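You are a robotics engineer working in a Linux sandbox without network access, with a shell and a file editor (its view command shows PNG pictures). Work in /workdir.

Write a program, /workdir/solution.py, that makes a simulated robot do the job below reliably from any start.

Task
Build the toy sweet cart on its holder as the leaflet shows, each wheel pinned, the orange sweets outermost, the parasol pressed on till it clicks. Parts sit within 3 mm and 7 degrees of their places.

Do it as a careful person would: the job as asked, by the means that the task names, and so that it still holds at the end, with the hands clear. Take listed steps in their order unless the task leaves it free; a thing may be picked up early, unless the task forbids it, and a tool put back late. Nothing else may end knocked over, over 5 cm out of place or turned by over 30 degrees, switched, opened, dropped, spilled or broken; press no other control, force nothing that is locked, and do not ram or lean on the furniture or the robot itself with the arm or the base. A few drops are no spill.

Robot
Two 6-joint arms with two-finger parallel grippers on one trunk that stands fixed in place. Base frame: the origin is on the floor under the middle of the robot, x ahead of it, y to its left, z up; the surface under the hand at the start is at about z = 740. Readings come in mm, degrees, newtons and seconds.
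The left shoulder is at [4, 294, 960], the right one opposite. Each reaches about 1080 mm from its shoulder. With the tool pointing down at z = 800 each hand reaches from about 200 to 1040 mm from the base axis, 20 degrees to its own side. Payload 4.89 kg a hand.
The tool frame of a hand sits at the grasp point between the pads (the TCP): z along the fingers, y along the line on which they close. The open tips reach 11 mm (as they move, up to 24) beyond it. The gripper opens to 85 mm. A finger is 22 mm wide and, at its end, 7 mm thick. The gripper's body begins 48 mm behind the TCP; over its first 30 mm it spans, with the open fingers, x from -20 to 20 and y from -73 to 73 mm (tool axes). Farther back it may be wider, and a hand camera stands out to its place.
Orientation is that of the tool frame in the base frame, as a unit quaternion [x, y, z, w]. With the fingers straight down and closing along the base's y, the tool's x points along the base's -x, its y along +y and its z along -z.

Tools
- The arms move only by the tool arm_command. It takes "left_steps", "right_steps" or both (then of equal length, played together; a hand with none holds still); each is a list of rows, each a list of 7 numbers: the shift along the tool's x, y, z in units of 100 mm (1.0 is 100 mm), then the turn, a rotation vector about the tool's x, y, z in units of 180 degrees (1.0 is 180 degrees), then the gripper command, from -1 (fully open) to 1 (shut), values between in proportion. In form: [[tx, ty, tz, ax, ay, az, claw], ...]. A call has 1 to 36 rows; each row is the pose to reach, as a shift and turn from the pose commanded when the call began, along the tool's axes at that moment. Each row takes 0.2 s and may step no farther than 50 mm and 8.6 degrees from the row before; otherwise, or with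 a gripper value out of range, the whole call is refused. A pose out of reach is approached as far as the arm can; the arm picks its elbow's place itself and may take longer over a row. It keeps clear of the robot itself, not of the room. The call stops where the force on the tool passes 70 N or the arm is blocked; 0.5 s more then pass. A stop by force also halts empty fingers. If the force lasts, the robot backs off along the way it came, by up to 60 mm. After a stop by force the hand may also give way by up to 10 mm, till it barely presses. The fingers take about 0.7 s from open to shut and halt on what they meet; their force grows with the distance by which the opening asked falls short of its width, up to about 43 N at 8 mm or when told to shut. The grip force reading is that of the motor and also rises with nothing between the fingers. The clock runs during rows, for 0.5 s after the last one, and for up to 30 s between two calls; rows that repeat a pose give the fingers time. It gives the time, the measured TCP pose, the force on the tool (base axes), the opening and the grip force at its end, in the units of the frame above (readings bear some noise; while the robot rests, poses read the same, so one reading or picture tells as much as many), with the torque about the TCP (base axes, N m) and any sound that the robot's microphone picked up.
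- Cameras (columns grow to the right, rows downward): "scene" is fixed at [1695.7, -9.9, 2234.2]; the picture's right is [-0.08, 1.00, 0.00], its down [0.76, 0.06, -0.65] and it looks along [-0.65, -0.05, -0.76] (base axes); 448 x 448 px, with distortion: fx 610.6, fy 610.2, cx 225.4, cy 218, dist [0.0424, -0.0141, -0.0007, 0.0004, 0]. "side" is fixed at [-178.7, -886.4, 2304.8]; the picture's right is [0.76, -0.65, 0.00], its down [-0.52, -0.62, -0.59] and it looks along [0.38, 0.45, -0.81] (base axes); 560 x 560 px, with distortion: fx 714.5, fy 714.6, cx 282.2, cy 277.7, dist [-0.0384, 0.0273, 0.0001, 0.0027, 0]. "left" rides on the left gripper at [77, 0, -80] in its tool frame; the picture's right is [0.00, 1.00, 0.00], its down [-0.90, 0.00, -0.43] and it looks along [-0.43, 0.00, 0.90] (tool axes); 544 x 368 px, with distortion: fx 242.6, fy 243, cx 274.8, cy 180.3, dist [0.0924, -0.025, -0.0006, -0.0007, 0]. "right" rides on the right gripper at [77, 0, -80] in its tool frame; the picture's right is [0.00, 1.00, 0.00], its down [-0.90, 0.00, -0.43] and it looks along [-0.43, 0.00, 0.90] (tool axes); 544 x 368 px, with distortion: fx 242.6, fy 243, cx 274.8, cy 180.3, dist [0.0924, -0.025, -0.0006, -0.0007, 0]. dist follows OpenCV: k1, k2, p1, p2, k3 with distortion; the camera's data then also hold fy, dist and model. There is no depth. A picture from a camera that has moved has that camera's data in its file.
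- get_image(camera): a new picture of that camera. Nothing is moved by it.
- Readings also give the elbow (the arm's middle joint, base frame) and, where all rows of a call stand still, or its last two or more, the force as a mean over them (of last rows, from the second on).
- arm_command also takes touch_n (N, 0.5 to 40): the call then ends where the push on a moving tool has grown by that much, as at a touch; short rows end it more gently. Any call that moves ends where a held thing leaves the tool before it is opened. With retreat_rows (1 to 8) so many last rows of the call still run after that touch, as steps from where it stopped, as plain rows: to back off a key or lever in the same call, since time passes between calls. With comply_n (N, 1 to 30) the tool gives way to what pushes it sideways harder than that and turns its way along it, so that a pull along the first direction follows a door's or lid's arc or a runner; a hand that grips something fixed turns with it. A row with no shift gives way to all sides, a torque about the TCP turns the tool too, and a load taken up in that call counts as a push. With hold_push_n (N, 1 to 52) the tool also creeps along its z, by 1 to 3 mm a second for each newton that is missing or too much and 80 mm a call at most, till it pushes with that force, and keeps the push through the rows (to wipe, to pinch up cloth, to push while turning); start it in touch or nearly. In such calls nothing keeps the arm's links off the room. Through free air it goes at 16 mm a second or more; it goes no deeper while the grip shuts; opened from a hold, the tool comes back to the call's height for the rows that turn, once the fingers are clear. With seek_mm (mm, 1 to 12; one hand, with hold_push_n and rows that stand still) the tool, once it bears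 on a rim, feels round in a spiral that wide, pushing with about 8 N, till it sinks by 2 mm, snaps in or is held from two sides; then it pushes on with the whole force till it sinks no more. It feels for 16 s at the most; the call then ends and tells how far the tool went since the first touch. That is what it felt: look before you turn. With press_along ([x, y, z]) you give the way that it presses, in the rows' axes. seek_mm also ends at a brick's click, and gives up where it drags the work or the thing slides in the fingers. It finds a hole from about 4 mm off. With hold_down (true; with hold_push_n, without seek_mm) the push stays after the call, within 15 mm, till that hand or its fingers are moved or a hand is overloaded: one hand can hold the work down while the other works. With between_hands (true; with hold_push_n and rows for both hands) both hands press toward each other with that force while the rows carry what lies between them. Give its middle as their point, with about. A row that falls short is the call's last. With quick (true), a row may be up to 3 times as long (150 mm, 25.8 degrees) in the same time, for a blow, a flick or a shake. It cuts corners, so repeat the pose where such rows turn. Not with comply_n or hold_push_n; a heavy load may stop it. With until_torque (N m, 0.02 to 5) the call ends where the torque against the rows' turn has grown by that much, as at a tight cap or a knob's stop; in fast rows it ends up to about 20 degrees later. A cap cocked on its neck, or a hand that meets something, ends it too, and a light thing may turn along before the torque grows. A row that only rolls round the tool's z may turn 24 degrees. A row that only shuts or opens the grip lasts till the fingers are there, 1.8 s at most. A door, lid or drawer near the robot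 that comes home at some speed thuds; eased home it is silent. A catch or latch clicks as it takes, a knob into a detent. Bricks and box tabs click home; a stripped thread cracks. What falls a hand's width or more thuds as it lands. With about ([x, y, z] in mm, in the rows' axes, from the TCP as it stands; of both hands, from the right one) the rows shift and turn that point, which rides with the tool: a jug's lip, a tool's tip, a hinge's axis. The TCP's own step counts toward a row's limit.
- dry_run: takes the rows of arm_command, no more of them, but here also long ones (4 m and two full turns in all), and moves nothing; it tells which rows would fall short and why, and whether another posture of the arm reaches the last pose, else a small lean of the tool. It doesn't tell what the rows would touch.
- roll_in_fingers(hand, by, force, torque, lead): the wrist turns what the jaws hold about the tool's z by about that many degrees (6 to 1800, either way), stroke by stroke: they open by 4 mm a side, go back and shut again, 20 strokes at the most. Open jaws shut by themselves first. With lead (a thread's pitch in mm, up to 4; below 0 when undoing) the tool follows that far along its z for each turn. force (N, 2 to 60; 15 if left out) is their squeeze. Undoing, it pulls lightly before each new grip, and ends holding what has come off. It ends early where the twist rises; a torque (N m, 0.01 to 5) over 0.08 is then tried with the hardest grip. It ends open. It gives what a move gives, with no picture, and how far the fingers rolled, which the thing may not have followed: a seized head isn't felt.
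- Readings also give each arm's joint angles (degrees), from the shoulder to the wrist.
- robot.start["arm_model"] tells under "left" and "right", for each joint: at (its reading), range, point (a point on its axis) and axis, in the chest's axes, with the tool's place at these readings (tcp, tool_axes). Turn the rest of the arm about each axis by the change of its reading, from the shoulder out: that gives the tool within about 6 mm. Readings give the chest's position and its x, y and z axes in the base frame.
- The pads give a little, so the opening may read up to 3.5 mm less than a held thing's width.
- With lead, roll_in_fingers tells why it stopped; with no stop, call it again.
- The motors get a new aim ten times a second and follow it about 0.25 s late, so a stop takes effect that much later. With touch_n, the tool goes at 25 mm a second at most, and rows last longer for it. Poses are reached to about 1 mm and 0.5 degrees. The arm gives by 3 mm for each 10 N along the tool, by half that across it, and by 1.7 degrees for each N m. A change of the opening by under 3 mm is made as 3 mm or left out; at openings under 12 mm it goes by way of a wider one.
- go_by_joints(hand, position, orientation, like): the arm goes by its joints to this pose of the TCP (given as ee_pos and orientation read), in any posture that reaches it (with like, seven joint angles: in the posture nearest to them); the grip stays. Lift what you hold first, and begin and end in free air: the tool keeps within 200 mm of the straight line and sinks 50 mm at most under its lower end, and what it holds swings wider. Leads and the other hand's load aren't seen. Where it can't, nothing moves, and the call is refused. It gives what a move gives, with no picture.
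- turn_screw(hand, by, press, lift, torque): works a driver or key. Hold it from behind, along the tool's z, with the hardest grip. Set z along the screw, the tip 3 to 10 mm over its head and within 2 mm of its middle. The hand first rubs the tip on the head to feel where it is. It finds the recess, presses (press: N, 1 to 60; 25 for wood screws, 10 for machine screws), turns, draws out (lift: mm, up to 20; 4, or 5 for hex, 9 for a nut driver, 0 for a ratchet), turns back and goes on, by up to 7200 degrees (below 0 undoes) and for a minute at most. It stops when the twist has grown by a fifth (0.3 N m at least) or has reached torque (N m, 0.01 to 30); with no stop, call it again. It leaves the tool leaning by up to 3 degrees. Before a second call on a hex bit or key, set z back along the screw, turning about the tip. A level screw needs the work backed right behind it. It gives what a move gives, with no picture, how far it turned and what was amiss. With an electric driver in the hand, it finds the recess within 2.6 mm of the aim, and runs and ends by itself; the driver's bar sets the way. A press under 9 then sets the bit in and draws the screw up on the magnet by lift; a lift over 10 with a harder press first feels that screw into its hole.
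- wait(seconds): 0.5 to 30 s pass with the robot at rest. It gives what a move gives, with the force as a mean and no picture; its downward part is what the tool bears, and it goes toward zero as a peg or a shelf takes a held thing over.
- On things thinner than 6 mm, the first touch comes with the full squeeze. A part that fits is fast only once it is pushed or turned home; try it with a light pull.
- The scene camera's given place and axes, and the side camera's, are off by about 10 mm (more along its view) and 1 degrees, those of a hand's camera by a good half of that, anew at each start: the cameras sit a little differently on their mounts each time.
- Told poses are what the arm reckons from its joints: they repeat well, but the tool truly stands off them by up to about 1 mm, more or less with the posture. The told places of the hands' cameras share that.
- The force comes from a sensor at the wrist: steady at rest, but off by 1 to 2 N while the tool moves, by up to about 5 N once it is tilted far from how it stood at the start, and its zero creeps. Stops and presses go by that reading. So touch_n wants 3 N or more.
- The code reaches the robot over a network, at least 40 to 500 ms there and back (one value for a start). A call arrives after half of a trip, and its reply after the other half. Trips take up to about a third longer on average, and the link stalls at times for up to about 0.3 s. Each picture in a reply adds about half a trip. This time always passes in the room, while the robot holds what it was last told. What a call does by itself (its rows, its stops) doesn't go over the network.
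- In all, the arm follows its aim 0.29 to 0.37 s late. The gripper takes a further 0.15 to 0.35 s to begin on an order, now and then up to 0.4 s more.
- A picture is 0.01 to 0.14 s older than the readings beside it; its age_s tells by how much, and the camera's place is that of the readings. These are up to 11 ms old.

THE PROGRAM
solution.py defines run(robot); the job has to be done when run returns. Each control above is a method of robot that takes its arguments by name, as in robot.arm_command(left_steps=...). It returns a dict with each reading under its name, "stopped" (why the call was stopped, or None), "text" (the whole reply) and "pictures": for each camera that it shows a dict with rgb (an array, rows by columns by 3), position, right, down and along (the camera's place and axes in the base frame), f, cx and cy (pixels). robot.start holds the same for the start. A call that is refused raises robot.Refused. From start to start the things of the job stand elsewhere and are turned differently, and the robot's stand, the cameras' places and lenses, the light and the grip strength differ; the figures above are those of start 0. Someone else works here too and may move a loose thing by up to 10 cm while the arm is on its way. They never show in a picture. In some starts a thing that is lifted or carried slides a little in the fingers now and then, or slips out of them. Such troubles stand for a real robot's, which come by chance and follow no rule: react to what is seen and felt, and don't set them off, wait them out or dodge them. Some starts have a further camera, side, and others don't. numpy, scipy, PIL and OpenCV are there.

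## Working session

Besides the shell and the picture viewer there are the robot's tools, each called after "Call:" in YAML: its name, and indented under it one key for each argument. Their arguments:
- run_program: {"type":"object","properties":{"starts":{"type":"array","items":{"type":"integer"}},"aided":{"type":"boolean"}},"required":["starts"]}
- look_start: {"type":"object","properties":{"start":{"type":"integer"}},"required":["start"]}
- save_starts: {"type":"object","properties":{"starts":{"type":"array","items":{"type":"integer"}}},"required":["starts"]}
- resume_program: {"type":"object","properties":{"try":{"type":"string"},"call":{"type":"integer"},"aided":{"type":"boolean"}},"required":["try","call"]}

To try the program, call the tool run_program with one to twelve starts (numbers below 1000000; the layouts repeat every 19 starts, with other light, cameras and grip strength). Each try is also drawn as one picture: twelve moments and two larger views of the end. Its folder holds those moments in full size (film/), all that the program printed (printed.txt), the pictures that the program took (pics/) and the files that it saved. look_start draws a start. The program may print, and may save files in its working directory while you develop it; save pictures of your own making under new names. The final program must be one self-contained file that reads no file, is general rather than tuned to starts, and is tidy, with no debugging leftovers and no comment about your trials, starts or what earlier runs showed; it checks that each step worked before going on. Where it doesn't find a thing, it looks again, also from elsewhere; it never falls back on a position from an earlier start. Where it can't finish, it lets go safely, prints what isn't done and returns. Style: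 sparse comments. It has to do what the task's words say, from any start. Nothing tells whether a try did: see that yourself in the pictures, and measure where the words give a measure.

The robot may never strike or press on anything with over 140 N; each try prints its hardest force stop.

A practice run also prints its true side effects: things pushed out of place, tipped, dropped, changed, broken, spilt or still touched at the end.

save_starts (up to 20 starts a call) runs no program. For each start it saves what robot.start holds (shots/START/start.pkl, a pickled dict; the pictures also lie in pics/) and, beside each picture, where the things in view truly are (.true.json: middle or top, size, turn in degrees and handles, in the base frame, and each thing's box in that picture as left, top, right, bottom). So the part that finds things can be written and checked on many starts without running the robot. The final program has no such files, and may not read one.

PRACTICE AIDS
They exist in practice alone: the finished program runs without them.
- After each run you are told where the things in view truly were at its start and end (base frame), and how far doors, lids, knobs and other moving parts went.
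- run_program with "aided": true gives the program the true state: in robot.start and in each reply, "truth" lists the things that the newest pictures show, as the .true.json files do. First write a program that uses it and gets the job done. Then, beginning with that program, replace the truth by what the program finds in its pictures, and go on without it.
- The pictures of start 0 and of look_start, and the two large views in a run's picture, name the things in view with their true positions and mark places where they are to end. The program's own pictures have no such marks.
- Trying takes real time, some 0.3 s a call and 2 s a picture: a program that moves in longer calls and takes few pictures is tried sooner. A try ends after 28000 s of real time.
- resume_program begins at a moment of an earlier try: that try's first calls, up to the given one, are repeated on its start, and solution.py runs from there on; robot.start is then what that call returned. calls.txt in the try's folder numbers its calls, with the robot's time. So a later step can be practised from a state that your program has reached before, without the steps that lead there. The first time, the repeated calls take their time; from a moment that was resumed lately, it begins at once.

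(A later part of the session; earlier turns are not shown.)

```bash
cd /workdir; cat src/b_hand.py src/d_models.py
```

```text
# ---------------------------------------------------------------- the hands

TABLE = 740.0
WIDE = 85.0
SQUEEZE = 3.5
MOUNT = pose((76.8, 0, -79.95), np.c_[Y, unit((-0.9026, 0, -0.4305)), unit((-0.4305, 0, 0.9026))])
DOWNWARD = pose(rotation=np.diag([-1.0, 1, -1]))


class Trouble(Exception):
    """A step did not go as it should."""


def fingertip(opening):
    """How far the tips reach beyond the TCP."""
    return np.sqrt(57 ** 2 - (opening / 2 - 6) ** 2) - 33


class Gripper:
    """The links at one opening, as rounded bars in the tool frame; y is mirrored."""

    def __init__(self, opening):
        h, tip = opening / 2, fingertip(opening)
        drive = 0.58 - np.arcsin((h - 5.7) / 57.5)
        knuckle = 30.6 + 31.7 * np.cos(drive), -83.5 + 31.7 * np.sin(drive)
        # x from and to, y and z of both ends, half width, rounding, margin
        links = np.array([
            (-11, 11, h + 3.5, tip, h + 3.5, tip - 37, 3.5, 0, 0),
            (-7.5, 7.5, h + 9, tip - 8, h + 9, tip - 38, 3.5, 0, 0),
            (-13.5, 13.5, h + 7.5, tip - 44.5, h + 25.5, tip - 51, 0, 6.5, 0),
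            (-13.5, 13.5, h + 25.5, tip - 51, *knuckle, 0, 6.5, 1),
            (-19.5, 19.5, h + 7.5, tip - 44.5, 13.2, -77.5, 0, 6.5, 1),
            (-8, 8, *knuckle, 30.6, -83.5, 0, 8, 1),
            (-20, 20, 0, -57, 0, -100, 14, 8, 1),
            (-20, 20, 14, -57, 32, -83, 0, 9, 1),
            (-38, 38, 0, -96, 0, -150, 38, 0, 1),
            (-57, -20, 0, -81, 0, -124, 22, 0, 3),
            (20, 99, 0, -79, 0, -125, 17, 0, 4)], np.float32)
        self.x, self.half_x = links[:, :2].mean(1)[:, None], np.ptp(links[:, :2], axis=1)[:, None] / 2
        self.middle, span = (links[:, 2:4] + links[:, 4:6]) / 2, links[:, 4:6] - links[:, 2:4]
        self.half_length = norm(span, axis=1)[:, None] / 2
        self.along = span / self.half_length / 2
        self.across = self.along[:, ::-1] * np.float32((1, -1))
        self.half_width, self.rounding, self.margin = links[:, 6:7], links[:, 7:8], links[:, 8]
        self.corners = np.stack([
            np.c_[self.x + a * self.half_x, self.middle + b * self.along * (self.half_length + self.rounding)
                  + c * self.across * (self.half_width + self.rounding)] for a, b, c in box(-1, 1, -1, 1, -1, 1)], 1)

    def distances(self, points):
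        """From each link to the nearest of some points, given as three rows."""
        flat = np.stack([np.abs(points[1]), points[2]])
        along, across = (np.maximum(np.abs(axis @ flat - (axis * self.middle).sum(1)[:, None]) - half, 0)
                         for axis, half in ((self.along, self.half_length), (self.across, self.half_width)))
        beside = np.maximum(np.sqrt(along ** 2 + across ** 2) - self.rounding, 0)
        squares = beside ** 2 + np.maximum(np.abs(points[0] - self.x) - self.half_x, 0) ** 2
        return np.sqrt(squares.min(1, initial=1e4))


gripper = cache(Gripper)


class Hand:
    def __init__(self, robot, name):
        self.robot, self.name = robot, name
        self.side = 1 if name == "left" else -1
        model = robot.start["arm_model"][name]
        points, axes = np.array(model["point"], float), np.array(model["axis"], float)
        self.base = np.array(robot.start["chest position"]) + points[0]
        self.upper = norm(np.cross(points[3] - points[1], axes[1]))
        self.fore = norm(np.cross(points[4] - points[3], axes[1]))
        self.offset = (points[5] - points[0]) @ axes[1]
        self.wrist = abs((points[6] - points[5]) @ axes[5])
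        self.length = abs((model["tcp"] - points[5]) @ axes[6])
        self.limits = np.delete(np.array(model["range"], float), 2, axis=0)
        self.limits[2, 0] = 12
        self.limits[4] = (18, 158)
        self.last = None, None
        self.mount = MOUNT
        self.calibrated = False
        self.balance = None
        self.claw = -1.0
        self.clicked = False
        self.barred = []
        self.held, self.load, self.gripped, self.grasp = None, None, None, None
        self.read(robot.start)
        self.aim = self.tool

    def read(self, reply):
        self.tool = pose(reply[self.name + "_ee_pos"],
                         Rotation.from_quat(reply[self.name + "_orientation"]).as_matrix())
        self.opening = float(np.clip(reply[self.name + "_opening"], 0, WIDE))
        self.force = np.array(reply[self.name + "_contact_force"], float)
        self.squeeze = reply[self.name + "_finger_force"]
        self.clicked |= any(sound in reply.get("text", "").partition("heard:")[2] for sound in ("snap", "click"))

    def posture(self, tool):
        """Joint angles and the chain of points from the wrist to the elbow, or None."""
        if tool.tobytes() != self.last[0]:
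            self.last = tool.tobytes(), self.solve(tool)
        return self.last[1]

    def solve(self, tool):
        centre = tool[:3, 3] - self.length * tool[:3, 2] - self.base
        out = np.hypot(centre[0], centre[1])
        if out < abs(self.offset) + 90:
            return None
        yaw = np.arctan2(centre[1], centre[0]) - np.arcsin(self.offset / out)
        ahead, across = np.array([np.cos(yaw), np.sin(yaw), 0]), np.array([-np.sin(yaw), np.cos(yaw), 0])
        pitch = np.arctan2(-tool[:3, 2] @ ahead, -tool[2, 2])
        link = np.cos(pitch) * ahead - np.sin(pitch) * Z
        end = centre - self.wrist * link
        r, h = end @ ahead, end[2]
        bend = (r * r + h * h - self.upper ** 2 - self.fore ** 2) / (2 * self.upper * self.fore)
        if abs(bend) > 1:
            return None
        bend = np.arccos(bend)
        lift = np.arctan2(r, h) - np.arctan2(self.fore * np.sin(bend), self.upper + self.fore * np.cos(bend))
        angles = np.degrees([-self.side * yaw, lift, bend, lift + bend - pitch,
                             np.arccos(np.clip(-self.side * tool[:3, 2] @ across, -1, 1)),
                             np.arctan2(-self.side * tool[:3, 1] @ link, -tool[:3, 0] @ link)])
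        elbow = self.upper * (np.sin(lift) * ahead + np.cos(lift) * Z)
        chain = np.array([centre + 55 * tool[:3, 2], centre, end, end - self.offset * across, elbow])
        return angles, chain + self.base

    def spare(self, tool):
        """The degrees left to the nearest limit of a joint."""
        found = self.posture(tool)
        if found is None:
            return -90.0
        left = np.ptp(self.limits, axis=1) / 2 - np.abs(found[0] - self.limits.mean(1))
        return (left * (1, 1, 0.5, 1, 1, 1)).min()

    def reaches(self, tool, spare=4):
        if self.spare(tool) <= spare:
            return False
        wrist = self.posture(tool)[1][:4] * (1, self.side, 1)
        if wrist[:, 0].min() < 400:
            plate = norm(np.maximum(wrist[:, ::2] - (160, 800), 0), axis=1)
            shoulders = norm(wrist[:, None] - [(60, 420, 900), (100, -400, 960), (200, -315, 960)], axis=2)
            if plate.min() < 70 or shoulders.min() < 165:
                return False
        return not any(norm(tool[:3, 3] - p[:3, 3]) < 30 and angle_of(inv(p) @ tool) < 12 for p in self.barred)

    def line(self, start, end, step=45.0, degrees=8.0):
        """Poses on a straight line, with the last joint turning evenly; None if out of reach."""
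        first, last = self.posture(start), self.posture(end)
        if first is None or last is None:
            return None
        lean = untwist(swing(start[:3, 2], end[:3, 2]))
        count = int(max(norm(end[:3, 3] - start[:3, 3]) / step, angle_of(inv(start) @ end) / degrees)) + 1
        while count < 150:
            poses = []
            for t in np.arange(1, count + 1) / count:
                p = pose(start[:3, 3] * (1 - t) + end[:3, 3] * t, (twist(lean * t) @ start)[:3, :3])
                found = self.posture(p)
                if found is None:
                    return None
                poses.append(p @ turn(Z, self.side * (found[0][5] - first[0][5] * (1 - t) - last[0][5] * t)))
            most = max(angle_of(inv(a) @ b) for a, b in zip([start] + poses, poses))
            if most <= degrees:
                return poses if all(self.reaches(p, 0) for p in poses) else None
            count = max(count + 1, int(count * most / degrees))
        return None

    def rows(self, poses):
        rows, last = [], np.zeros(3)
        for p in poses:
            step = untwist(inv(self.aim) @ p)
            last = min((step[3:] + k * unit(step[3:]) for k in (0, -360, 360)), key=lambda r: norm(r - last))
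            rows.append([*map(float, step[:3] / 100), *map(float, last / 180), self.claw])
        return {self.name + "_steps": rows}

    def rehearse(self, poses):
        """Asks the robot whether its own body is in the way, and bars the last pose if so."""
        if "meet" in self.robot.dry_run(**self.rows(poses[::-(len(poses) // 30 + 1)][::-1]))["text"]:
            self.barred.append(poses[-1])
            raise Trouble("the robot is in its own way")

    def command(self, poses, **options):
        """Runs one row for each pose. True if the call was stopped."""
        try:
            reply = self.robot.arm_command(**self.rows(poses), **options)
        except self.robot.Refused as refusal:
            raise Trouble(f"a move was refused: {refusal}") from None
        self.read(reply)
        stopped, short = bool(reply["stopped"]), "out of reach" in reply["text"]
        # Rows count from the commanded pose, which the readings scatter about.
        self.aim = poses[-1] @ twist(untwist(inv(poses[-1]) @ self.tool) * 0.35)
        if stopped or norm(self.tool[:3, 3] - poses[-1][:3, 3]) > 6:
            self.aim = self.tool
        if short and norm(self.tool[:3, 3] - poses[-1][:3, 3]) > 2:
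            self.barred.append(poses[-1])
            raise Trouble("the arm fell short")
        return stopped

    def follow(self, poses, **options):
        while poses:
            count = next((k for k, p in enumerate(poses) if k == 34 or angle_of(inv(self.aim) @ p) > 160), len(poses))
            if self.command(poses[:count] + poses[-1:] * (count == len(poses)), **options):
                return True
            poses = poses[count:]
        return False

    def move(self, *corners, pace=20.0, **options):
        """Goes straight from corner to corner. True if it was stopped."""
        poses = []
        for a, b in zip((self.aim,) + corners, corners):
            step = untwist(inv(a) @ b)
            count = int(max(norm(step[:3]) / pace, norm(step[3:]) / 6)) + 1
            poses += poses[-1:] + [a @ twist(step * k / count) for k in range(1, count + 1)]
        return self.follow(poses, **options)

    def set_opening(self, opening):
        self.claw = float(np.clip(1 - 2 * opening / WIDE, -1, 1))

    def grip(self, opening):
        self.set_opening(opening)
        self.command([self.aim] * 2)

    def holds(self):
        return self.held is not None and self.squeeze > 6 and self.opening > self.grasp.width - SQUEEZE + 0.6

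    def picture(self):
        view = View(self.robot.get_image(camera=self.name)["pictures"][self.name], self)
        self.tool = view.tool
        return view


# ---------------------------------------------------------------- the things

CELL = 2.0
DECK = 78.9
AXLE = (58.0, 55.0)
PIN_HOLE = 85.5


def hole(radius, x, y, z, n=24):
    return ring(radius, z, n)[::-1] + (x, y, 0)


def slot(x, y, half_x, half_y, z):
    return rectangle(x - half_x, x + half_x, y - half_y, y + half_y, z)[::-1]


def chassis_shape():
    solids = [(box(-102, 102, -46, 46, 66, DECK), "brown"), (lathe((11.5, DECK), (11.5, 93)), "brass"),
              (box(-48, 48, -36, 36, 0, 66), "wood"), (rod((131, -32, 85), (131, 32, 85), 3), "brass"),
              (box(-8, 8, -54, 54, 0, 5), "table+white")]
    marks = [(rectangle(-102, 102, -46, 46, DECK), "brown")]
    for s in (-1, 1):
        x = s * AXLE[0]
        solids += [(box(x - 8.7, x + 8.7, -55, 55, 46, 66), "brown"),
                   (rod((102, s * 32, 72), (131, s * 32, 85), 3), "brass")]
        marks += [(slot(0, s * 37, 74.75, 5.1, DECK), "brown"), (slot(s * 92, 0, 5.1, 28.7, DECK), "brown"),
                  (hole(12.6, s * 30, 0, DECK), "brown"), (hole(12.6, s * 64, 0, DECK), "brown")]
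        for side in (-1, 1):
            axle = shift(x, 0, AXLE[1]) @ turn(X, -90 * side)
            solids.append((apply(axle, lathe((6, 55), (6, 93), (4, 96), n=16)), "wood"))
            mouth = hole(2.5, 0, 0, 0, 12)
            mouth[:, 2] = np.sqrt(36 - mouth[:, 0] ** 2)
            marks.append((mouth + (x, side * PIN_HOLE, AXLE[1]), "wood"))
    return Shape(solids, marks)


def board_shape(scallops, length, paint):
    solids, marks = [], []
    u = np.linspace(-1, 1, 7)
    half = length / scallops / 2
    profile = np.r_[np.c_[u * half, 32.2 - 3 * u ** 2], [(-half, 0), (half, 0)]]
    for x in np.arange(1 - scallops, scallops, 2) * half:
        solids.append((np.vstack([np.insert(profile + (x, 0), 1, y, axis=1) for y in (-4.5, 4.5)]), paint))
        marks += [(apply(shift(x, s * 4.5, 22) @ turn(X, -90 * s), ring(3.55, 0, 10)), "brass") for s in (-1, 1)]
    return Shape(solids, marks)


def sweet_shape(paint):
    bulb = lathe((11.6, 7), (14.35, 11), (15.1, 16), (14.4, 21), (11.35, 28), (5, 35), n=20)
    return Shape([(lathe((11.55, 0), (11.55, 7), n=20), "plaster"), (bulb, paint),
                  (lathe((5, 35), (1, 42.5), n=10), paint)])


def rack_shape(half_x, half_y, top, cuts):
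    return Shape([(box(-half_x, half_x, -half_y, half_y, 0, top), "wood")],
                 [(loop, "wood") for loop in [rectangle(-half_x, half_x, -half_y, half_y, top)] + cuts])


class Rest:
    """A way to lie on the table, with a level section by which it is looked for."""

    def __init__(self, shape, place, height, paint, period):
        self.place, self.height, self.paint, self.period = place, height, paint, period
        self.yaws = np.arange(0, period, np.clip(300 / shape.radius, 3, 20)) if period else np.zeros(1)
        rim = min(8 + shape.radius / 12, 18)
        span = np.arange(-int(shape.radius), int(shape.radius) + 1) * CELL
        xy = np.stack(np.meshgrid(span, span), -1).reshape(-1, 2)
        inside = xy[shape.distance(apply(inv(place), np.c_[xy, np.full(len(xy), height)])) < 0]
        self.middle = inside[norm(inside - inside.mean(0), axis=1).argmin()]
        self.section = inside - self.middle
        half = int((norm(self.section, axis=1).max() + rim) / CELL)
        span = np.arange(-half, half + 1) * CELL
        gap = cKDTree(self.section).query(np.stack(np.meshgrid(span, span), -1), distance_upper_bound=rim)[0]
        inside, outside = gap < 0.1, (gap > 4) & (gap < rim)
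        self.template = (inside / inside.sum() - 0.7 * outside / outside.sum()).astype(np.float32)


class Kind:
    def __init__(self, name, count, shape, rests, round_=False, spacing=4):
        self.name, self.count, self.shape, self.round = name, count, shape, round_
        self.rests = [Rest(shape, *rest) for rest in rests]
        self.turns = [turn(Z, a) for a in range(0, 360, 15 if round_ else 180)]
        self.skin = shape.skin(spacing)


class Thing:
    def __init__(self, kind, place):
        self.kind, self.shape, self.place = kind, kind.shape, place
        self.seat = None
        self.failures, self.asides = [], 0

    @property
    def centre(self):
        return apply(self.place, self.shape.middle)


def lying(height, tilt=90):
    return shift(z=height) @ turn(Y, -tilt)


def board_kind(name, scallops, length, paint):
    return Kind(name, 2, board_shape(scallops, length, paint),
                [(pose(), 26, paint, 180), (lying(length / 2), length - 9, paint, 360),
                 (shift(0, 16.1, 4.5) @ turn(X, 90), 7, paint + "+brass", 360)])


def sweet_kind(name, paint, rim):
    return Kind(name, 2, sweet_shape(rim), [(pose(), 24, paint, 0), (lying(15.1), 20, paint, 360)], True)


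CHASSIS = Kind("chassis", 1, chassis_shape(), [(pose(), DECK - 1, "brown+brass", 360)])
LEAFLET = Kind("leaflet", 1, Shape([(apply(turn(Y, 28.8), box(0, 2, -210, 210, 1, 305)), "white"),
                                    (box(0, 240, -210, 210, 0, 2), "white")]), [(pose(), 1, "white", 360)], spacing=12)
BOTTLE = Kind("bottle", 1, Shape([(lathe((36, 0), (36, 190)), "blue"), (lathe((34, 190), (34, 265)), "table")]),
              [(pose(), 30, "blue", 0)], True, 14)
PAINT_BOX = Kind("paint box", 1, Shape([(box(-67, 67, -82, 82, 0, 14), "white")]),
                 [(pose(), 10, "white+red+orange+brass+green+blue", 180)], spacing=14)
SMALL_RACK = Kind("small rack", 2, rack_shape(34, 72, 23, [slot(0, y, 23.6, 6.4, 23) for y in (-5, 48)]
                                              + [hole(2.5, x, -52, 23, 8) for x in (-19, 19)]),
                  [(pose(), 22, "wood", 360)], spacing=6)
BIG_RACK = Kind("big rack", 1, rack_shape(60, 85, 16, [slot(x, 0, 5.1, 74.75, 16) for x in (0, 45)]
                                          + [slot(-45, y, 5.1, 28.7, 16) for y in (-44, 44)]),
                [(pose(), 15, "wood+green+blue", 360)], spacing=6)
BLOCK = Kind("block", 1, rack_shape(28.2, 28.2, 28.8, []), [(pose(), 25, "wood+brass", 90)], spacing=6)
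WHEEL = Kind("wheel", 4, Shape([(lathe((26.8, -6), (28, -4.8), (28, 4.8), (26.8, 6), n=36), "red"),
                                (lathe((11, -11), (11, 11), n=16), "brass")],
                               [(ring(23, 6)[::-1], "red"), (ring(23, -6), "red")]),
             [(lying(28), 50, "red", 180), (shift(z=11), 15, "red+brass+blue", 0)], True)
PIN = Kind("pin", 4, Shape([(lathe((5.9, 0), (5.9, 15.2), (4, 17.2), n=16), "brass"),
                            (lathe((1, -13.5), (2.2, -10), (2.2, 0), n=8), "brass")]),
           [(lying(6), 6, "brass", 360), (shift(z=17.2) @ turn(X, 180), 12, "brass", 0)], True)
SHORT = board_kind("short board", 3, 56, "blue")
LONG = board_kind("long board", 8, 148, "green")
ORANGE, WHITE = sweet_kind("orange sweet", "orange", "orange+coral"), sweet_kind("white sweet", "plaster", "plaster")
POLE_LENGTH = 112.0
POLE = Kind("pole", 1, Shape([(lathe((6, 0), (6, POLE_LENGTH), n=16), "wood+brown"),
                              (lathe((3.6, POLE_LENGTH), (3.6, POLE_LENGTH + 8), n=12), "wood+brown")]),
            [(lying(6), 6, "wood", 360)], True)
PARASOL = Kind("parasol", 1, Shape([(lathe((50, 0), (50, 2), (9, 22), n=40), "striped"),
                                    (lathe((7.8, 22), (7.8, 36.4), (1.5, 42), n=16), "brass")]),
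               [(pose(), 1, "striped", 0)], True)
WHEEL.turns += [turn(X, 180) @ t for t in WHEEL.turns]
BYSTANDERS = (LEAFLET, BOTTLE, PAINT_BOX)
FIXTURES = BYSTANDERS + (BIG_RACK, SMALL_RACK, BLOCK)
PARTS = (PARASOL, POLE, WHEEL, LONG, SHORT, ORANGE, WHITE, PIN)

# Where a part may stand in a rack.
NESTS = {
    (SMALL_RACK, WHEEL): [shift(0, y, 38) @ turn(Z, 90) @ lying(0) for y in (-5, 48)],
    (SMALL_RACK, PIN): [shift(x, -52, 23) for x in (-19, 19)],
    (BIG_RACK, LONG): [shift(x, 0, 9) @ turn(Z, 90) for x in (-45, 0, 45)],
    (BIG_RACK, SHORT): [shift(x, y, 9) @ turn(Z, 90) for x in (-45, 45) for y in (-44, 44)],
    (BLOCK, POLE): [shift(z=8)]}
```

```bash
cd /workdir; cat src/c_sight.py src/e_world.py; cat dev/record.py dev/build.py
```

```text
# ---------------------------------------------------------------- pictures

# Hue band in degrees and saturation band.
BANDS = {
    "striped": (-62, 70, 0.3, 1.0), "red": (-10, 7, 0.45, 1.0), "orange": (9, 22, 0.68, 1.0),
    "coral": (0, 14, 0.35, 1.0),
    "brown": (12, 31, 0.28, 0.9), "wood": (27, 52, 0.2, 0.64), "brass": (34, 60, 0.56, 1.0),
    "green": (90, 155, 0.35, 1.0), "blue": (203, 235, 0.42, 1.0)}


def ramp(x, zero, one):
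    return np.clip((x - zero) / (one - zero), 0, 1)


def likeness(hsv, paint):
    """How well colours fit a paint, 0 to 1. Brightness is in units of the table's."""
    hue, saturation, value = hsv[..., 0], hsv[..., 1], hsv[..., 2]
    best = 0
    for name in paint.split("+"):
        if name == "white":
            like = ramp(saturation, 0.3, 0.2) * ramp(value, 1.15, 1.7)
        elif name == "plaster":
            like = ramp(saturation, 0.33, 0.23) * ramp(value, 0.5, 0.9)
        elif name == "table":
            like = ramp(saturation, 0.35, 0.25) * ramp(value, 2.0, 1.6)
        else:
            low, high, pale, full = BANDS[name]
            off = np.abs((hue - (low + high) / 2 + 180) % 360 - 180) - (high - low) / 2
            like = (ramp(off, 4, -1) * ramp(saturation, pale - 0.1, pale + 0.02)
                    * ramp(saturation, full + 0.08, full) * ramp(value, 0.15, 0.35))
        best = np.maximum(best, like)
    return best


def to_hsv(rgb):
    return cv2.cvtColor(np.ascontiguousarray(rgb, np.float32), cv2.COLOR_RGB2HSV)


class View:
    """An undistorted, colour-balanced picture of a hand's camera."""

    def __init__(self, picture, hand):
        self.hand, self.opening = hand, hand.opening
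        self.f, self.centre = picture["f"], np.array([picture["cx"], picture["cy"]])
        self.size = picture["rgb"].shape[1::-1]
        self.lens = np.array([[self.f, 0, self.centre[0]], [0, self.f, self.centre[1]], [0, 0, 1]])
        told = self.lens.copy()
        told[1, 1] = picture.get("fy", self.f)
        maps = cv2.initUndistortRectifyMap(told, np.array(picture.get("dist", [0.0] * 5)), None, self.lens,
                                           self.size, cv2.CV_32FC1)
        rgb = cv2.remap(picture["rgb"], *maps, cv2.INTER_CUBIC).astype(np.float32)
        self.frame = cv2.erode(cv2.remap(np.ones(rgb.shape[:2], np.uint8), *maps, cv2.INTER_NEAREST),
                               np.ones((7, 7)), borderValue=0)
        u, _, v = np.linalg.svd(np.c_[picture["right"], picture["down"], picture["along"]])
        self.tool = pose(picture["position"], u @ v) @ inv(MOUNT)
        self.mask_fingers()
        grey = rgb[::3, ::3][self.free[::3, ::3]]
        grey = grey[np.ptp(grey, axis=1) < 0.35 * grey.max(1)]
        grey = grey[grey[:, 1] <= 1.8 * np.percentile(grey[:, 1], 25)] if len(grey) > 100 else np.full((1, 3), 60.0)
        grey = np.maximum(np.median(grey, axis=0), 5)
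        if hand.balance is None:
            hand.balance = np.array([0.97, 1, 1.03]) * grey[1] / grey
        top = rgb.max(2, keepdims=True)
        glare = 1 + 0.7 * ramp(top, 200, 255)
        rgb = (rgb * hand.balance / grey[1]).astype(np.float32)
        top = rgb.max(2, keepdims=True)
        self.rgb = np.maximum(top - (top - rgb) * glare, 0)
        self.maps = {}

    @property
    def pose(self):
        return self.tool @ self.hand.mount

    def mask_fingers(self):
        fingers = np.zeros(self.frame.shape, np.uint8)
        for corners, mirror in itertools.product(Gripper(self.opening + 1).corners[:8], (1, -1)):
            self.paint_over(fingers, apply(inv(self.hand.mount), corners * (1, mirror, 1)))
        grown = 5 if self.hand.calibrated else 45
        self.free = self.frame > cv2.dilate(fingers, np.ones((grown, grown)))

    def paint_over(self, image, points):
        if points[:, 2].max() > 15:
            cv2.fillConvexPoly(image, cv2.convexHull(self.pixels(points).round().astype(np.int32)), 1)

    def pixels(self, points):
        return points[:, :2] / np.maximum(points[:, 2:], 5) * self.f + self.centre

    def shows(self, uv):
        ok = (uv > 0).all(1) & (uv < np.array(self.size) - 1).all(1)
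        ok[ok] = self.free[uv[ok, 1].astype(int), uv[ok, 0].astype(int)]
        return ok

    def like(self, paint):
        if paint not in self.maps:
            hsv = to_hsv(cv2.GaussianBlur(self.rgb, (0, 0), 0.6))
            like = likeness(hsv, paint)
            if paint == "plaster":
                ground = cv2.morphologyEx(cv2.blur(hsv[..., 2], (7, 7)), cv2.MORPH_OPEN, np.ones((61, 61)))
                like *= ramp(hsv[..., 2] / (ground + 0.05), 1.25, 1.7)
            self.maps[paint] = (like * 255).astype(np.uint8)
        return self.maps[paint] / np.float32(255)

    def sample(self, uv):
        uv = uv.astype(np.float32)
        return cv2.remap(self.rgb, uv[..., 0], uv[..., 1], cv2.INTER_LINEAR)

    def hiders(self, shape, place, others):
        """Those of the other things that may stand in front of this one."""
        eye = self.pose[:3, 3]
        to = apply(place, shape.middle) - eye
        found = []
        for other in others:
            past = other.centre - eye
            spread = np.arcsin(np.minimum([shape.radius / norm(to), other.shape.radius / norm(past)], 1)).sum()
            if norm(past) - other.shape.radius < norm(to) + shape.radius \
                    and angle_between(to, past) < np.degrees(spread):
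                found.append(other)
        return found

    def share_seen(self, shape, place, others):
        points = apply(place, shape.core[:24])
        q = apply(inv(self.pose), points)
        ok = (q[:, 2] > 30) & self.shows(self.pixels(q))
        for other in self.hiders(shape, place, others) if ok.any() else ():
            back = inv(other.place)
            ok &= ~(other.shape.entry(apply(back, self.pose[:3, 3]), apply(back, points)) < 1).any(1)
        return ok.mean()

    def edges(self, shape, place, reach, hiders=(), spacing=None):
        """Looks across the shape's outline for its edges.

        Returns points, their gradients (pixels per mm), the edges' offsets and their strengths.
        """
        camera = self.pose
        to_camera = inv(camera) @ place
        size = shape.radius / max(norm(apply(to_camera, shape.middle)), 30) * self.f
        outline = shape.outline(to_camera, self, spacing or float(np.clip(size / 14, 1.5, 4)))
        if outline is None:
            return None
        i, j, t, normal, paint, solid = outline
        points = shape.points[i] + (shape.points[j] - shape.points[i]) * t[:, None]
        q = apply(to_camera, points)
        uv = self.pixels(q)
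        ok = self.shows(uv + 2 * normal) & self.shows(uv - 2 * normal)
        points, q, uv, normal, paint, solid = (a[ok] for a in (points, q, uv, normal, paint, solid))
        if len(q) < 4:
            return None
        beside = q + np.c_[normal, np.zeros(len(q))] * q[:, 2:] / self.f * (solid >= 0)[:, None]
        before = 1 - 1.2 / norm(q, axis=1)[:, None]
        back = inv(to_camera)
        entry = shape.entry(back[:3, 3], apply(back, beside))
        hidden = (entry < before) | (np.isfinite(entry) & (shape.paints == paint[:, None]) & (solid >= 0)[:, None])
        ok = ~(hidden & (np.arange(entry.shape[1]) != solid[:, None])).any(1)
        for other in hiders:
            back = inv(other.place) @ camera
            if ok.any():
                ok[ok] = ~(other.shape.entry(back[:3, 3], apply(back, beside[ok])) < before[ok]).any(1)
        points, q, uv, normal, paint, solid = (a[ok] for a in (points, q, uv, normal, paint, solid))
        if len(q) < 4:
            return None
        steps = np.arange(-reach - 2, reach + 2.01, 0.5)
        line = uv[:, None] + steps[None, :, None] * normal[:, None]
        along = normal[:, None, ::-1] * (0.6, -0.6)
        colours = (self.sample(line + along) + self.sample(line - along)) / 2
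        hsv, like = to_hsv(colours), np.zeros(colours.shape[:2])
        for name in set(paint):
            like[paint == name] = likeness(hsv[paint == name], name)
        metal = paint == "brass"
        colours[metal] *= 3 / (norm(colours[metal], axis=2, keepdims=True) + 1)
        slope = norm(colours[:, 4:] - colours[:, :-4], axis=2)
        contrast = slope[:, 1:-1] / (norm(colours[:, 5:-1] + colours[:, 1:-5], axis=2) / 2 + 0.7)
        same = like[:, 6:] * (solid >= 0)[:, None] * np.where(
            (paint == "plaster")[:, None], 1.5 * ramp(hsv[:, 6:, 2] / (hsv[:, :-6, 2] + 0.01), 0.75, 1), 1)
        strength = (np.minimum(contrast / 0.22, 1) * np.maximum(like[:, :-6], like[:, 1:-5]) * (1 - 0.6 * same)
                    * (slope[:, 1:-1] >= slope[:, :-2]) * (slope[:, 1:-1] > slope[:, 2:]))
        steps = steps[3:-3]
        k = (strength * (1 + contrast) * np.exp(-0.7 * (steps / reach) ** 2)).argmax(1)
        n = np.arange(len(k))
        a, b, c = slope[n, k], slope[n, k + 1], slope[n, k + 2]
        offset = steps[k] + np.clip(0.25 * (a - c) / np.minimum(a - 2 * b + c, -1e-6), -0.25, 0.25)
        gradient = np.c_[normal, -(normal * q[:, :2]).sum(1) / q[:, 2]] * self.f / q[:, 2:]
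        return apply(place, points), gradient @ camera[:3, :3].T, offset, strength[n, k]


class Fit:
    """The place of a shape that agrees best with some views.

    The shape may shift and turn about the axes of the frame by about the given spreads (mm, degrees).
    """

    def __init__(self, shape, place, views, spreads, reaches=(5, 3, 2, 1.5), frame=None, others=()):
        self.shape, self.start, self.place = shape, place, place
        self.frame = pose(apply(place, shape.middle)) if frame is None else frame
        self.prior = np.diag(1 / np.square(np.array(spreads, float)))
        self.change = np.zeros(6)
        self.views = [(v, v.hiders(shape, place, others)) for v in views]
        self.refine(reaches)

    def refine(self, reaches):
        for reach in reaches:
            rows, offsets, weights, good, seen = [np.zeros((0, 6))], [[]], [[]], [], []
            for view, hiders in self.views:
                found = view.edges(self.shape, self.place, reach, hiders)
                if found is None:
                    continue
                points, gradient, offset, strength = found
                points, gradient = apply(inv(self.frame), points) - self.change[:3], gradient @ self.frame[:3, :3]
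                rows.append(np.c_[gradient, np.radians(np.cross(points, gradient))])
                offsets.append(offset)
                weights.append(strength * min(1, 60 / len(offset)))
                good.append((np.minimum(strength * 1.5, 1) * ramp(np.abs(offset), 1.8, 0.9)).sum())
                seen.append(len(offset))
            rows, offsets, weights = np.vstack(rows), np.concatenate(offsets), np.concatenate(weights)
            step, scale = np.zeros(6), max(reach / 3, 0.5)
            for widen in (3, 1.5, 1, 1):
                w = weights / (1 + ((offsets - rows @ step) / (scale * widen)) ** 2) / scale ** 2
                self.information = (rows.T * w) @ rows
                step = np.linalg.solve(self.information + self.prior, rows.T @ (w * offsets) - self.prior @ self.change)
            self.change += step
            self.place = self.frame @ twist(self.change) @ inv(self.frame) @ self.start
            self.seen = sum(seen)
            self.score = sum(good) / (self.seen + 5)
        return self


def view_pose(target, distance, azimuth, elevation):
    """A tool pose from which the camera sees the target ahead, clear of the fingers."""
    tool = turn(Z, azimuth) @ turn(Y, elevation - 76) @ DOWNWARD
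    ray = turn(Z, azimuth)[:3, :3] @ (np.cos(np.radians(elevation)), 0, -np.sin(np.radians(elevation)))
    return moved(tool, target - distance * ray - (tool @ MOUNT)[:3, 3])


# ---------------------------------------------------------------- finding things

CORNER = np.array([260.0, -860.0])
GRID = (500, 860)
ON_TABLE = (30, 30, 0.3, 0.2, 0.2, 30)


def plan_view(view, image, height):
    """The picture as it falls on a level plane, fading with distance and slant; rows run along y."""
    cells = np.array([[CELL, 0, CORNER[0]], [0, CELL, CORNER[1]], [0, 0, TABLE + height], [0, 0, 1]])
    to_picture = view.lens @ (inv(view.pose) @ cells)[:3]
    plan = cv2.warpPerspective(image, to_picture, GRID, flags=cv2.INTER_LINEAR | cv2.WARP_INVERSE_MAP)
    depth = to_picture[2, 2] + to_picture[2, 0] * np.arange(GRID[0]) + to_picture[2, 1] * np.arange(GRID[1])[:, None]
    steepness = (view.pose[2, 3] - TABLE - height) / np.maximum(depth, 150) ** 2
    return plan * ((depth > 30) & (depth < 700)) * np.clip(steepness * 400, 0.2, 1)


def fused_plan(views, paint, height, known):
    """How much each cell of a level plane looks like the paint, and whether it was seen."""
    total, weights = np.zeros((2, *GRID[::-1]), np.float32)
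    for view in views:
        cover, to_camera = np.zeros(view.free.shape, np.uint8), inv(view.pose)
        for thing in known:
            points = apply(thing.place, thing.shape.points)
            above = points[:, 2] > TABLE + height - 3
            points[:, 2] = np.maximum(points[:, 2], TABLE + height - 3)
            points = apply(to_camera, points)
            for span in thing.shape.solids:
                if above[span].any():
                    view.paint_over(cover, points[span])
        open_ = (view.free & (cover == 0)).astype(np.float32)
        total += plan_view(view, view.like(paint) * open_, height)
        weights += plan_view(view, open_, height)
    return total / np.maximum(weights, 0.05), weights > 0.05


def on_table(chassis, xy, margin=8):
    xy = xy - chassis.place[:2, 3]
    return (np.abs(xy[..., 0] - 125) < 350 - margin) & (np.abs(xy[..., 1]) < 700 - margin)


def guesses(rest, views, known):
    """How well and where the rest's section covers its paint, the best first; either way round."""
    plan, seen = fused_plan(views, rest.paint, rest.height, known)
    for chassis in (t for t in known if t.kind is CHASSIS):
        seen &= on_table(chassis, CORNER + np.stack(np.meshgrid(*map(np.arange, GRID)), -1) * CELL)
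    x, y, width, height = cv2.boundingRect((seen & (cv2.blur(plan, (3, 3)) > 0.3)).astype(np.uint8))
    if width == 0:
        return
    half = len(rest.template) // 2
    plan = np.pad(np.where(seen, plan ** 2, np.float32(0.3)), half, constant_values=0.3)
    plan = plan[y:y + height + 2 * half, x:x + width + 2 * half]
    scores, yaws = np.zeros((height, width), np.float32), np.zeros((height, width))
    for yaw in rest.yaws:
        template = cv2.warpAffine(rest.template, cv2.getRotationMatrix2D((half, half), -yaw, 1), rest.template.shape)
        score = cv2.matchTemplate(plan, template, cv2.TM_CCORR)
        yaws[score > scores] = yaw
        scores = np.maximum(score, scores)
    while scores.max() > 0.1:
        _, cover, _, cell = cv2.minMaxLoc(scores)
        spot = turn(Z, yaws[cell[::-1]])
        cv2.fillConvexPoly(scores, cv2.convexHull(np.int32(rest.section @ spot[:2, :2].T / CELL + cell)), 0)
        cv2.circle(scores, cell, 5, 0, -1)
        spot = moved(spot, (*(CORNER + np.add(cell, (x, y)) * CELL), TABLE))
        yield [(cover, spot @ turn(Z, flip) @ shift(*-rest.middle) @ rest.place)
               for flip in (0, 180)[:1 + (rest.period == 360)]]


def best_views(shape, place, views, others, most=6):
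    middle = apply(place, shape.middle)
    worth = [v.share_seen(shape, place, others) / max(norm(v.pose[:3, 3] - middle), 150) for v in views]
    return [views[k] for k in np.argsort(worth)[::-1][:most] if worth[k] > 0.2 / 600]


def overlap(a, b):
    """The share of the smaller thing that lies within the other."""
    if norm(a.centre - b.centre) > a.shape.radius + b.shape.radius:
        return 0
    a, b = sorted((a, b), key=lambda t: t.shape.radius)
    return (b.shape.distance(apply(inv(b.place) @ a.place, a.shape.core)) < 0).mean()


def nested(holder, part):
    return (holder.kind, part.kind) in NESTS or (part.kind, holder.kind) in NESTS


def has_room(thing, others, most):
    return all(overlap(thing, other) < most for other in others if not nested(other, thing))


def search(kind, views, known, wanted, least):
    """Up to so many things of a kind that are not among the known ones."""
    if not views:
        return []
    places = [(0.6, t.place @ nest) for t in known for nest in NESTS.get((t.kind, kind), ())]
    for rest in kind.rests:
        free = (pair for pair in itertools.islice(guesses(rest, views, known), 25)
                if has_room(Thing(kind, pair[0][1]), known, 0.4))
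        places += sum(itertools.islice(free, 2 * wanted + 2), [])
    fits = []
    for cover, place in places:
        fit = Fit(kind.shape, place, best_views(kind.shape, place, views, known), ON_TABLE,
                  (8, 5, 3) if kind.shape.radius > 40 else (4, 3), others=known)
        if fit.score > 0.2 and fit.refine((2, 1.5)).score > 0.35 and norm(fit.change[:2]) < 25:
            fits.append((fit.score + cover / 2 - 2 / np.sqrt(fit.seen), fit))
    found = []
    for worth, fit in sorted(fits, key=lambda pair: -pair[0]):
        thing = Thing(kind, fit.place)
        thing.score = worth  #dbg
        if len(found) < wanted and worth > least and has_room(thing, known + found, 0.05):
            found.append(thing)
    return found


def find_chassis(views):
    fits = [Fit(CHASSIS.shape, place, [view], (30, 30, 8, 1, 1, 20), (9, 7, 5, 3, 2, 1.5, 1.5))
            for view in views for pair in itertools.islice(guesses(CHASSIS.rests[0], [view], []), 3) for _, place in pair]
    best = max(fits, key=lambda fit: fit.score * min(fit.seen, 200), default=None)
    return Thing(CHASSIS, best.place) if best and best.score > 0.55 and best.seen > 100 else None


def calibrate(hand, views, chassis):
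    """Finds how the camera sits on the hand from views of the chassis. True if they agree."""
    sights, x, rough = [], np.zeros(12), chassis.place
    spreads = np.array([6, 6, 10, 0.8, 0.8, 0.8, 30, 30, 0.6, 0.08, 0.08, 10])
    frame = pose(chassis.centre)
    level = shift(*rough[:2, 3], TABLE) @ turn(Z, heading(rough[:3, 0]))

    def misfit(x):
        mount, place = MOUNT @ twist(x[:6]), level @ twist(x[6:])
        return np.concatenate([x / spreads] + [weight @ untwist(inv(frame) @ view.tool @ mount @ seen @ inv(place) @ frame)
                                               for view, seen, weight in sights])

    for view in views:
        best = None
        for dx, dy in itertools.product((0, -9, 9), repeat=2):
            fit = Fit(chassis.shape, moved(chassis.place, (dx, dy, 0)), [view], (20, 20, 20, 2, 2, 3), (7, 5, 3, 2, 1.5, 1.5))
            best = fit if best is None or fit.score > best.score else best
            if best.score > 0.8:
                break
        if best.score > 0.6 and best.seen > 150:
            doubt = inv(best.information + best.prior) + np.diag(np.square([0.25] * 3 + [0.08] * 3))
            sights.append((view, inv(view.pose) @ best.place, np.linalg.cholesky(inv(doubt)).T))
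            x = least_squares(misfit, x, loss="soft_l1", f_scale=2).x
            hand.mount, chassis.place = MOUNT @ twist(x[:6]), level @ twist(x[6:])
    hand.calibrated = len(sights) >= 5 and np.abs(misfit(x)[12:]).mean() < 2
    hand.dbg = x, np.abs(misfit(x)[12:]).mean(), np.abs(misfit(x)[12:]).max(), len(sights)  #dbg
    return hand.calibrated
import pickle as _pk, traceback as _tb, time as _time
np.set_printoptions(suppress=True, precision=2, linewidth=200)
_LOG=[]; _REC=[]; _SNAP={}; _JOB=[]
def log(*a):
    _LOG.append('%d '%len(_REC)+' '.join(str(x) for x in a).replace('np.float64','').replace('array',''))
def _pack(r):
    r=dict(r)
    r['pictures']={k:dict(p,rgb=cv2.imencode('.png',p['rgb'])[1]) for k,p in r.get('pictures',{}).items()}
    return r
def _state():
    j=_JOB[0]; seats=sum(j.steps,[])
    return dict(things=[(t.kind.name,t.place.copy(),None if t.seat is None else seats.index(t.seat)) for t in j.things],
      hands={h.name:dict(mount=h.mount,balance=h.balance,opening=h.opening,calibrated=h.calibrated,claw=h.claw,
        held=j.things.index(h.held) if h.held in j.things else None,gripped=h.gripped,load=None if h.load is None else h.load.place) for h in j.hands})
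class _Proxy:
    def __init__(s,r): s._r=r; s.start=r.start; s.Refused=r.Refused
    def __getattr__(s,name):
        def call(**k):
            r=getattr(s._r,name)(**k); _REC.append((name,k,_pack(r)))
            if _JOB: _SNAP[len(_REC)]=_state()
            return r
        return call
_init=Job.__init__
def _new(s,*a): _init(s,*a); _JOB.append(s)
Job.__init__=_new
_run=run
_print=print
def print(*a):
    log('PRINT',*a); _print(len(_REC),*a)
def run(robot):
    t=_time.time()
    try: _run(_Proxy(robot))
    except Exception: print(_tb.format_exc()[-700:])
    finally:
        _pk.dump((_pack(robot.start),_REC),open('rec.pkl','wb')); _pk.dump(_SNAP,open('snap.pkl','wb')); open('log.txt','w').write('\n'.join(_LOG)+'\n')
        _print('real',round(_time.time()-t),'cpu',round(_time.process_time()))
import glob,sys,re
def source(extra=(),final=False):
    s=''.join(open(f).read() for f in sorted(glob.glob('/workdir/src/*.py')))
    if final: return ''.join(l for l in s.splitlines(True) if '#dbg' not in l)
    for e in extra: s+='\n\n'+open(e).read()
    return s
if __name__=='__main__':
    a=sys.argv[1:]
    open('/workdir/solution.py','w').write(source(final=True) if a==['final'] else source(['/workdir/dev/record.py']+a))
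```

```bash
cd /workdir; cat src/a_geometry.py; cat dev/t_plan.py; cat dev/par.sh; cat dev/short.sh; cat dev/rec.py
```

```text
"""Builds the toy sweet cart: wheels, pins, short boards, sweets, long boards, pole, parasol.

Lengths are in mm. Poses are 4x4 matrices in the base frame unless a name says otherwise.
"""
import itertools
from contextlib import suppress
from functools import cache, partial

import cv2
import numpy as np
from scipy.optimize import least_squares
from scipy.spatial import ConvexHull, cKDTree
from scipy.spatial.transform import Rotation

X, Y, Z = np.eye(3)
inv = np.linalg.inv
norm = np.linalg.norm


# ---------------------------------------------------------------- geometry

def unit(v):
    v = np.asarray(v, float)
    return v / np.maximum(norm(v, axis=-1, keepdims=True), 1e-12)


def pose(position=(0, 0, 0), rotation=None):
    m = np.eye(4)
    m[:3, 3] = position
    if rotation is not None:
        m[:3, :3] = rotation
    return m


def shift(x=0.0, y=0.0, z=0.0):
    return pose((x, y, z))


def twist(d):
    """Pose from a shift (mm) and a rotation vector (degrees)."""
    return pose(d[:3], cv2.Rodrigues(np.radians(np.asarray(d[3:6], float)))[0])


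def untwist(m):
    return np.r_[m[:3, 3], Rotation.from_matrix(m[:3, :3]).as_rotvec(degrees=True)]


def turn(axis, degrees):
    return twist(np.r_[0, 0, 0, np.asarray(axis) * degrees])


def apply(m, points):
    return np.asarray(points, float) @ m[:3, :3].T + m[:3, 3]


def moved(m, offset):
    return pose(m[:3, 3] + offset, m[:3, :3])


def angle_between(a, b):
    return np.degrees(np.arccos(np.clip(unit(a) @ unit(b), -1, 1)))


def angle_of(m):
    return np.degrees(np.arccos(np.clip((np.trace(m[:3, :3]) - 1) / 2, -1, 1)))


def heading(v):
    return np.degrees(np.arctan2(v[1], v[0]))


def swing(a, b):
    """The least rotation that takes direction a to b."""
    axis = np.cross(a, b)
    if norm(axis) < 1e-9:
        axis = np.cross(a, X if abs(unit(a)[0]) < 0.9 else Y)
    return turn(unit(axis), angle_between(a, b))


def box(x0, x1, y0, y1, z0, z1):
    return np.array(list(itertools.product((x0, x1), (y0, y1), (z0, z1))), float)


def ring(radius, z=0.0, n=32):
    a = np.arange(n) * 2 * np.pi / n
    radius = radius * (1 + (np.pi / n) ** 2 / 3)
    return np.c_[radius * np.cos(a), radius * np.sin(a), np.full(n, float(z))]


def lathe(*profile, n=24):
    return np.vstack([ring(r, z, n) for r, z in profile])


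def rod(a, b, radius, n=10):
    a, b = np.asarray(a, float), np.asarray(b, float)
    return apply(moved(swing(Z, b - a), a), lathe((radius, 0), (radius, norm(b - a)), n=n))


def rectangle(x0, x1, y0, y1, z):
    return np.array([(x0, y0, z), (x1, y0, z), (x1, y1, z), (x0, y1, z)], float)


class Shape:
    """Convex painted solids, plus marks: closed outlines on them with a paint on their left."""

    def __init__(self, solids, marks=()):
        groups = [points for points, _ in list(solids) + list(marks)]
        ends = np.cumsum([len(g) for g in groups])
        spans = [np.arange(e - len(g), e) for g, e in zip(groups, ends)]
        self.points = np.vstack(groups)
        self.solids = spans[:len(solids)]
        self.paints = np.array([paint for _, paint in solids])
        self.marks = [(span, paint) for span, (_, paint) in zip(spans[len(solids):], marks)]
        self.hulls = [ConvexHull(points) for points, _ in solids]
        planes = [np.unique(h.equations.round(5), axis=0) for h in self.hulls]
        self.planes = np.vstack(planes)
        self.first_plane = np.cumsum([0] + [len(p) for p in planes[:-1]])
        self.middle = (self.points.min(0) + self.points.max(0)) / 2
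        self.radius = norm(self.points - self.middle, axis=1).max()
        cloud = np.random.default_rng(0).uniform(self.points.min(0), self.points.max(0), (1500, 3))
        self.core = cloud[self.distance(cloud) < -0.5][:300]
        self._skins = {}

    def entry(self, eye, targets):
        """For each ray and solid: where the ray enters (1 at its target), or inf."""
        slope = (targets - eye).astype(np.float32) @ self.planes[:, :3].T.astype(np.float32)
        height = (self.planes[:, :3] @ eye + self.planes[:, 3]).astype(np.float32)
        slope[np.abs(slope) < 1e-7] = 1e-7
        t = -height / slope
        enter = np.maximum.reduceat(np.where(slope < 0, t, 0), self.first_plane, axis=1)
        leave = np.minimum.reduceat(np.where(slope > 0, t, np.inf), self.first_plane, axis=1)
        return np.where(enter < leave, enter, np.inf)

    def distance(self, points):
        heights = points @ self.planes[:, :3].T + self.planes[:, 3]
        return np.maximum.reduceat(heights, self.first_plane, axis=1).min(1)

    def skin(self, spacing):
        """Points that cover the surface."""
        if spacing not in self._skins:
            found = []
            for hull in self.hulls:
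                for a, b, c in hull.points[hull.simplices]:
                    n = int(max(norm(b - a), norm(c - a), norm(c - b)) / spacing * 1.3) + 1
                    i, j = np.triu_indices(n + 1)
                    found.append(a + np.outer(i / n, b - a) + np.outer((n - j) / n, c - a))
            found = np.vstack(found)
            found = found[np.argsort(-norm(found - self.middle, axis=1))]
            self._skins[spacing] = found[np.unique(np.floor(found / spacing), axis=0, return_index=True)[1]]
        return self._skins[spacing]

    def outline(self, to_camera, view, spacing):
        """Samples along silhouettes and marks: end points, fractions, picture normals, paints."""
        q = apply(to_camera, self.points)
        uv = view.pixels(q)
        loops = [(span[cv2.convexHull(uv[span].astype(np.float32), returnPoints=False)[:, 0]], paint, k)
                 for k, (span, paint) in enumerate(zip(self.solids, self.paints)) if q[span, 2].min() > 15]
        loops += [(span[::-1], paint, -1) for span, paint in self.marks if q[span, 2].min() > 15]
        if not loops:
            return None
        i = np.concatenate([loop for loop, _, _ in loops])
        j = np.concatenate([np.roll(loop, -1) for loop, _, _ in loops])
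        paint, solid = (np.concatenate([np.full(len(loop[0]), loop[k]) for loop in loops]) for k in (1, 2))
        step = uv[j] - uv[i]
        length = np.minimum(norm(step, axis=1), 1500) + 1e-9
        total = np.cumsum(length)
        at = np.arange(spacing / 2, total[-1], spacing)
        k = np.searchsorted(total, at)
        t = 1 - (total[k] - at) / length[k]
        return i[k], j[k], t, unit(step[k] @ np.array([[0, -1], [1, 0]])), paint[k], solid[k]
exec(open('/workdir/dev/env.py').read())
def rehearse(hands,W,verbose=False):
    cart=W[0]; out=[]; steps=leaflet_steps()
    def do(m,tag=''):
        p=m.part; others=without(W,p); R=Room(others)
        g=[R.gaps(m.hand,st.tool,st.opening)[:2].min() for st in (m.take,m.leave)]
        load=Thing(p.kind,inv(m.take.grasp.tool))
        r=R.route(m.hand,moved(m.take.tool,m.take.rise+sum(m.take.loaded)),moved(m.leave.tool,m.leave.rise+sum(m.leave.loaded)),m.take.grasp.width,load)
        out.append('%s%s%s%s:%d/%d'%(tag if m.seat or tag else '~',p.kind.name[:2] if p.kind is not WHITE else 'ws',m.hand.name[0].upper(),'' if r else 'NOROUTE',g[0],angle_between(m.take.tool[:3,2],-Z)))
        if m.pushed: out.append('RAKE%s'%(m.push.round(),)); m.pushed.place=moved(m.pushed.place,m.push*.8); m2=Planner(hands,W).aside(p,takes=[(0,m.hand,m.take)],shunned=[m.pushed]); m=m2[1]
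        p.place=m.leave.place
        if m.seat: p.seat,m.seat.part=m.seat,p
        else: p.asides+=1
    while (m:=Planner(hands,W).early_move(steps)): do(m,'^')
    for seats in steps:
        while (free:=[q for q in seats if q.part is None]):
            m=Planner(hands,W).next_move(free)
            if m: do(m)
            else:
                q=free[0]; p=[p for p in W if p.kind is q.kind and p.seat is None][0]
                pickle.dump([(t.kind.name,t.place,None if t.seat is None else sum(steps,[]).index(t.seat),t.asides) for t in W],open('/tmp/fail_%s_%s.pkl'%(s,p.kind.name[:5]),'wb'))
                out.append('\n  FAIL %s %s %d'%(p.kind.name,tuple((p.centre-cart.place[:3,3])[:2].astype(int).tolist()),heading(p.place[:3,2 if p.kind.round else 0])))
                p.seat,q.part,p.place=q,p,cart.place@q.place
    return out
if __name__=='__main__':
  for s in list(eval(sys.argv[1]))[int(sys.argv[2])::2] if len(sys.argv)>2 else eval(sys.argv[1]):
    r=Fake(start_of(s)); hands=[Hand(r,k) for k in('left','right')]; t0=time.time()
    print(s,' '.join(rehearse(hands,world_of(s))),round(time.time()-t0),flush=True)
#!/bin/bash
export OMP_NUM_THREADS=1 OPENBLAS_NUM_THREADS=1
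python3 "$@" 0 > /tmp/p0.txt 2>&1 & python3 "$@" 1 > /tmp/p1.txt 2>&1; wait; cat /tmp/p0.txt /tmp/p1.txt
#!/bin/bash
# usage: short.sh run from to [grep -v pattern]
sed -e 's/stopped in row \([0-9]*\) ([a-z]* hand): the force on the tool changed by as much as was asked; the commanded pose now lies on the row.s line, as far along as the tool got/T\1/' -e 's/  */ /g' -e 's/\[ /[/g' runs/$1/log.txt | awk -v a=${2:-0} -v b=${3:-99999} '$1+0>=a && $1+0<=b' | grep -vE "${4:-^$}" | cut -c1-200
exec(open('/workdir/dev/env.py').read())
def rec_of(run):
    d=pickle.load(open(f'runs/{run}/rec.pkl','rb')); return d
def raw(r,cam=None):
    p=r['pictures'][cam or next(iter(r['pictures']))]; return dict(p,rgb=cv2.imdecode(p['rgb'],1))
def calls(run,a,b):
    R=rec_of(run)[1]
    for i in range(a-1,min(b,len(R))):
        n,k,r=R[i]
        if n=='get_image': print(i+1,'image',k['camera']); continue
        h='left' if 'left_steps' in k else 'right'; rows=k.get(h+'_steps',[[0]*7])
        print(i+1,h,len(rows),np.array(rows[-1])*(100,100,100,180,180,180,1),{x:y for x,y in k.items() if 'steps' not in x},'t',r['clock'],r[h+'_ee_pos'],'F',r[h+'_contact_force'],'o',r[h+'_opening'],r[h+'_finger_force'],(r['stopped'] or '')[:60],[l for l in r['text'].split('\n') if l.startswith('heard')])
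class Run:
    def __init__(s,run):
        s.S,s.R=rec_of(run); s.snap=pickle.load(open(f'runs/{run}/snap.pkl','rb')); s.H={k:Hand(Fake(s.S),k) for k in('left','right')}
    def state(s,i):
        st=s.snap[i]; things=[Thing(KINDS[k],p) for k,p,_ in st['things']]
        for t,(_,_,seat) in zip(things,st['things']): t.seat=seat
        for n,d in st['hands'].items():
            h=s.H[n]; h.mount,h.balance,h.opening,h.calibrated,h.gripped=d['mount'],d['balance'],d['opening'],d['calibrated'],d['gripped']
            h.held=None if d['held'] is None else things[d['held']]; h.load=None if h.held is None else Thing(h.held.kind,d['load'])
        return things
    def view(s,i):
        things=s.state(i); n,k,r=s.R[i-1]; return View(raw(r),s.H[k['camera']]),things
    def images(s,a=0,b=99999): return [i+1 for i,(n,k,r) in enumerate(s.R) if n=='get_image' and a<=i+1<=b]
def held_errors(run,thr=2.5):
    r=Run(run)
    for i in r.images():
        n,k,rep=r.R[i-1]; th=r.state(i); h=r.H[k['camera']]
        if h.held is None or 'truth' not in rep: continue
        v,th=r.view(i); P=v.tool@h.gripped; c=apply(P,h.held.shape.middle)
        c_=[(norm(np.array(t['centre'])-c),np.array(t['centre']),t) for t in rep['truth'] if TN.get(t['name']) is h.held.kind and 'centre' in t]
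        if not c_: continue
        d,tc,t=min(c_,key=lambda x:x[0])
        if d>thr: print(run,i,h.held.kind.name,'true-belief base',tc-c,'tool',v.tool[:3,:3].T@(tc-c),'yaw',t.get('yaw'))
```

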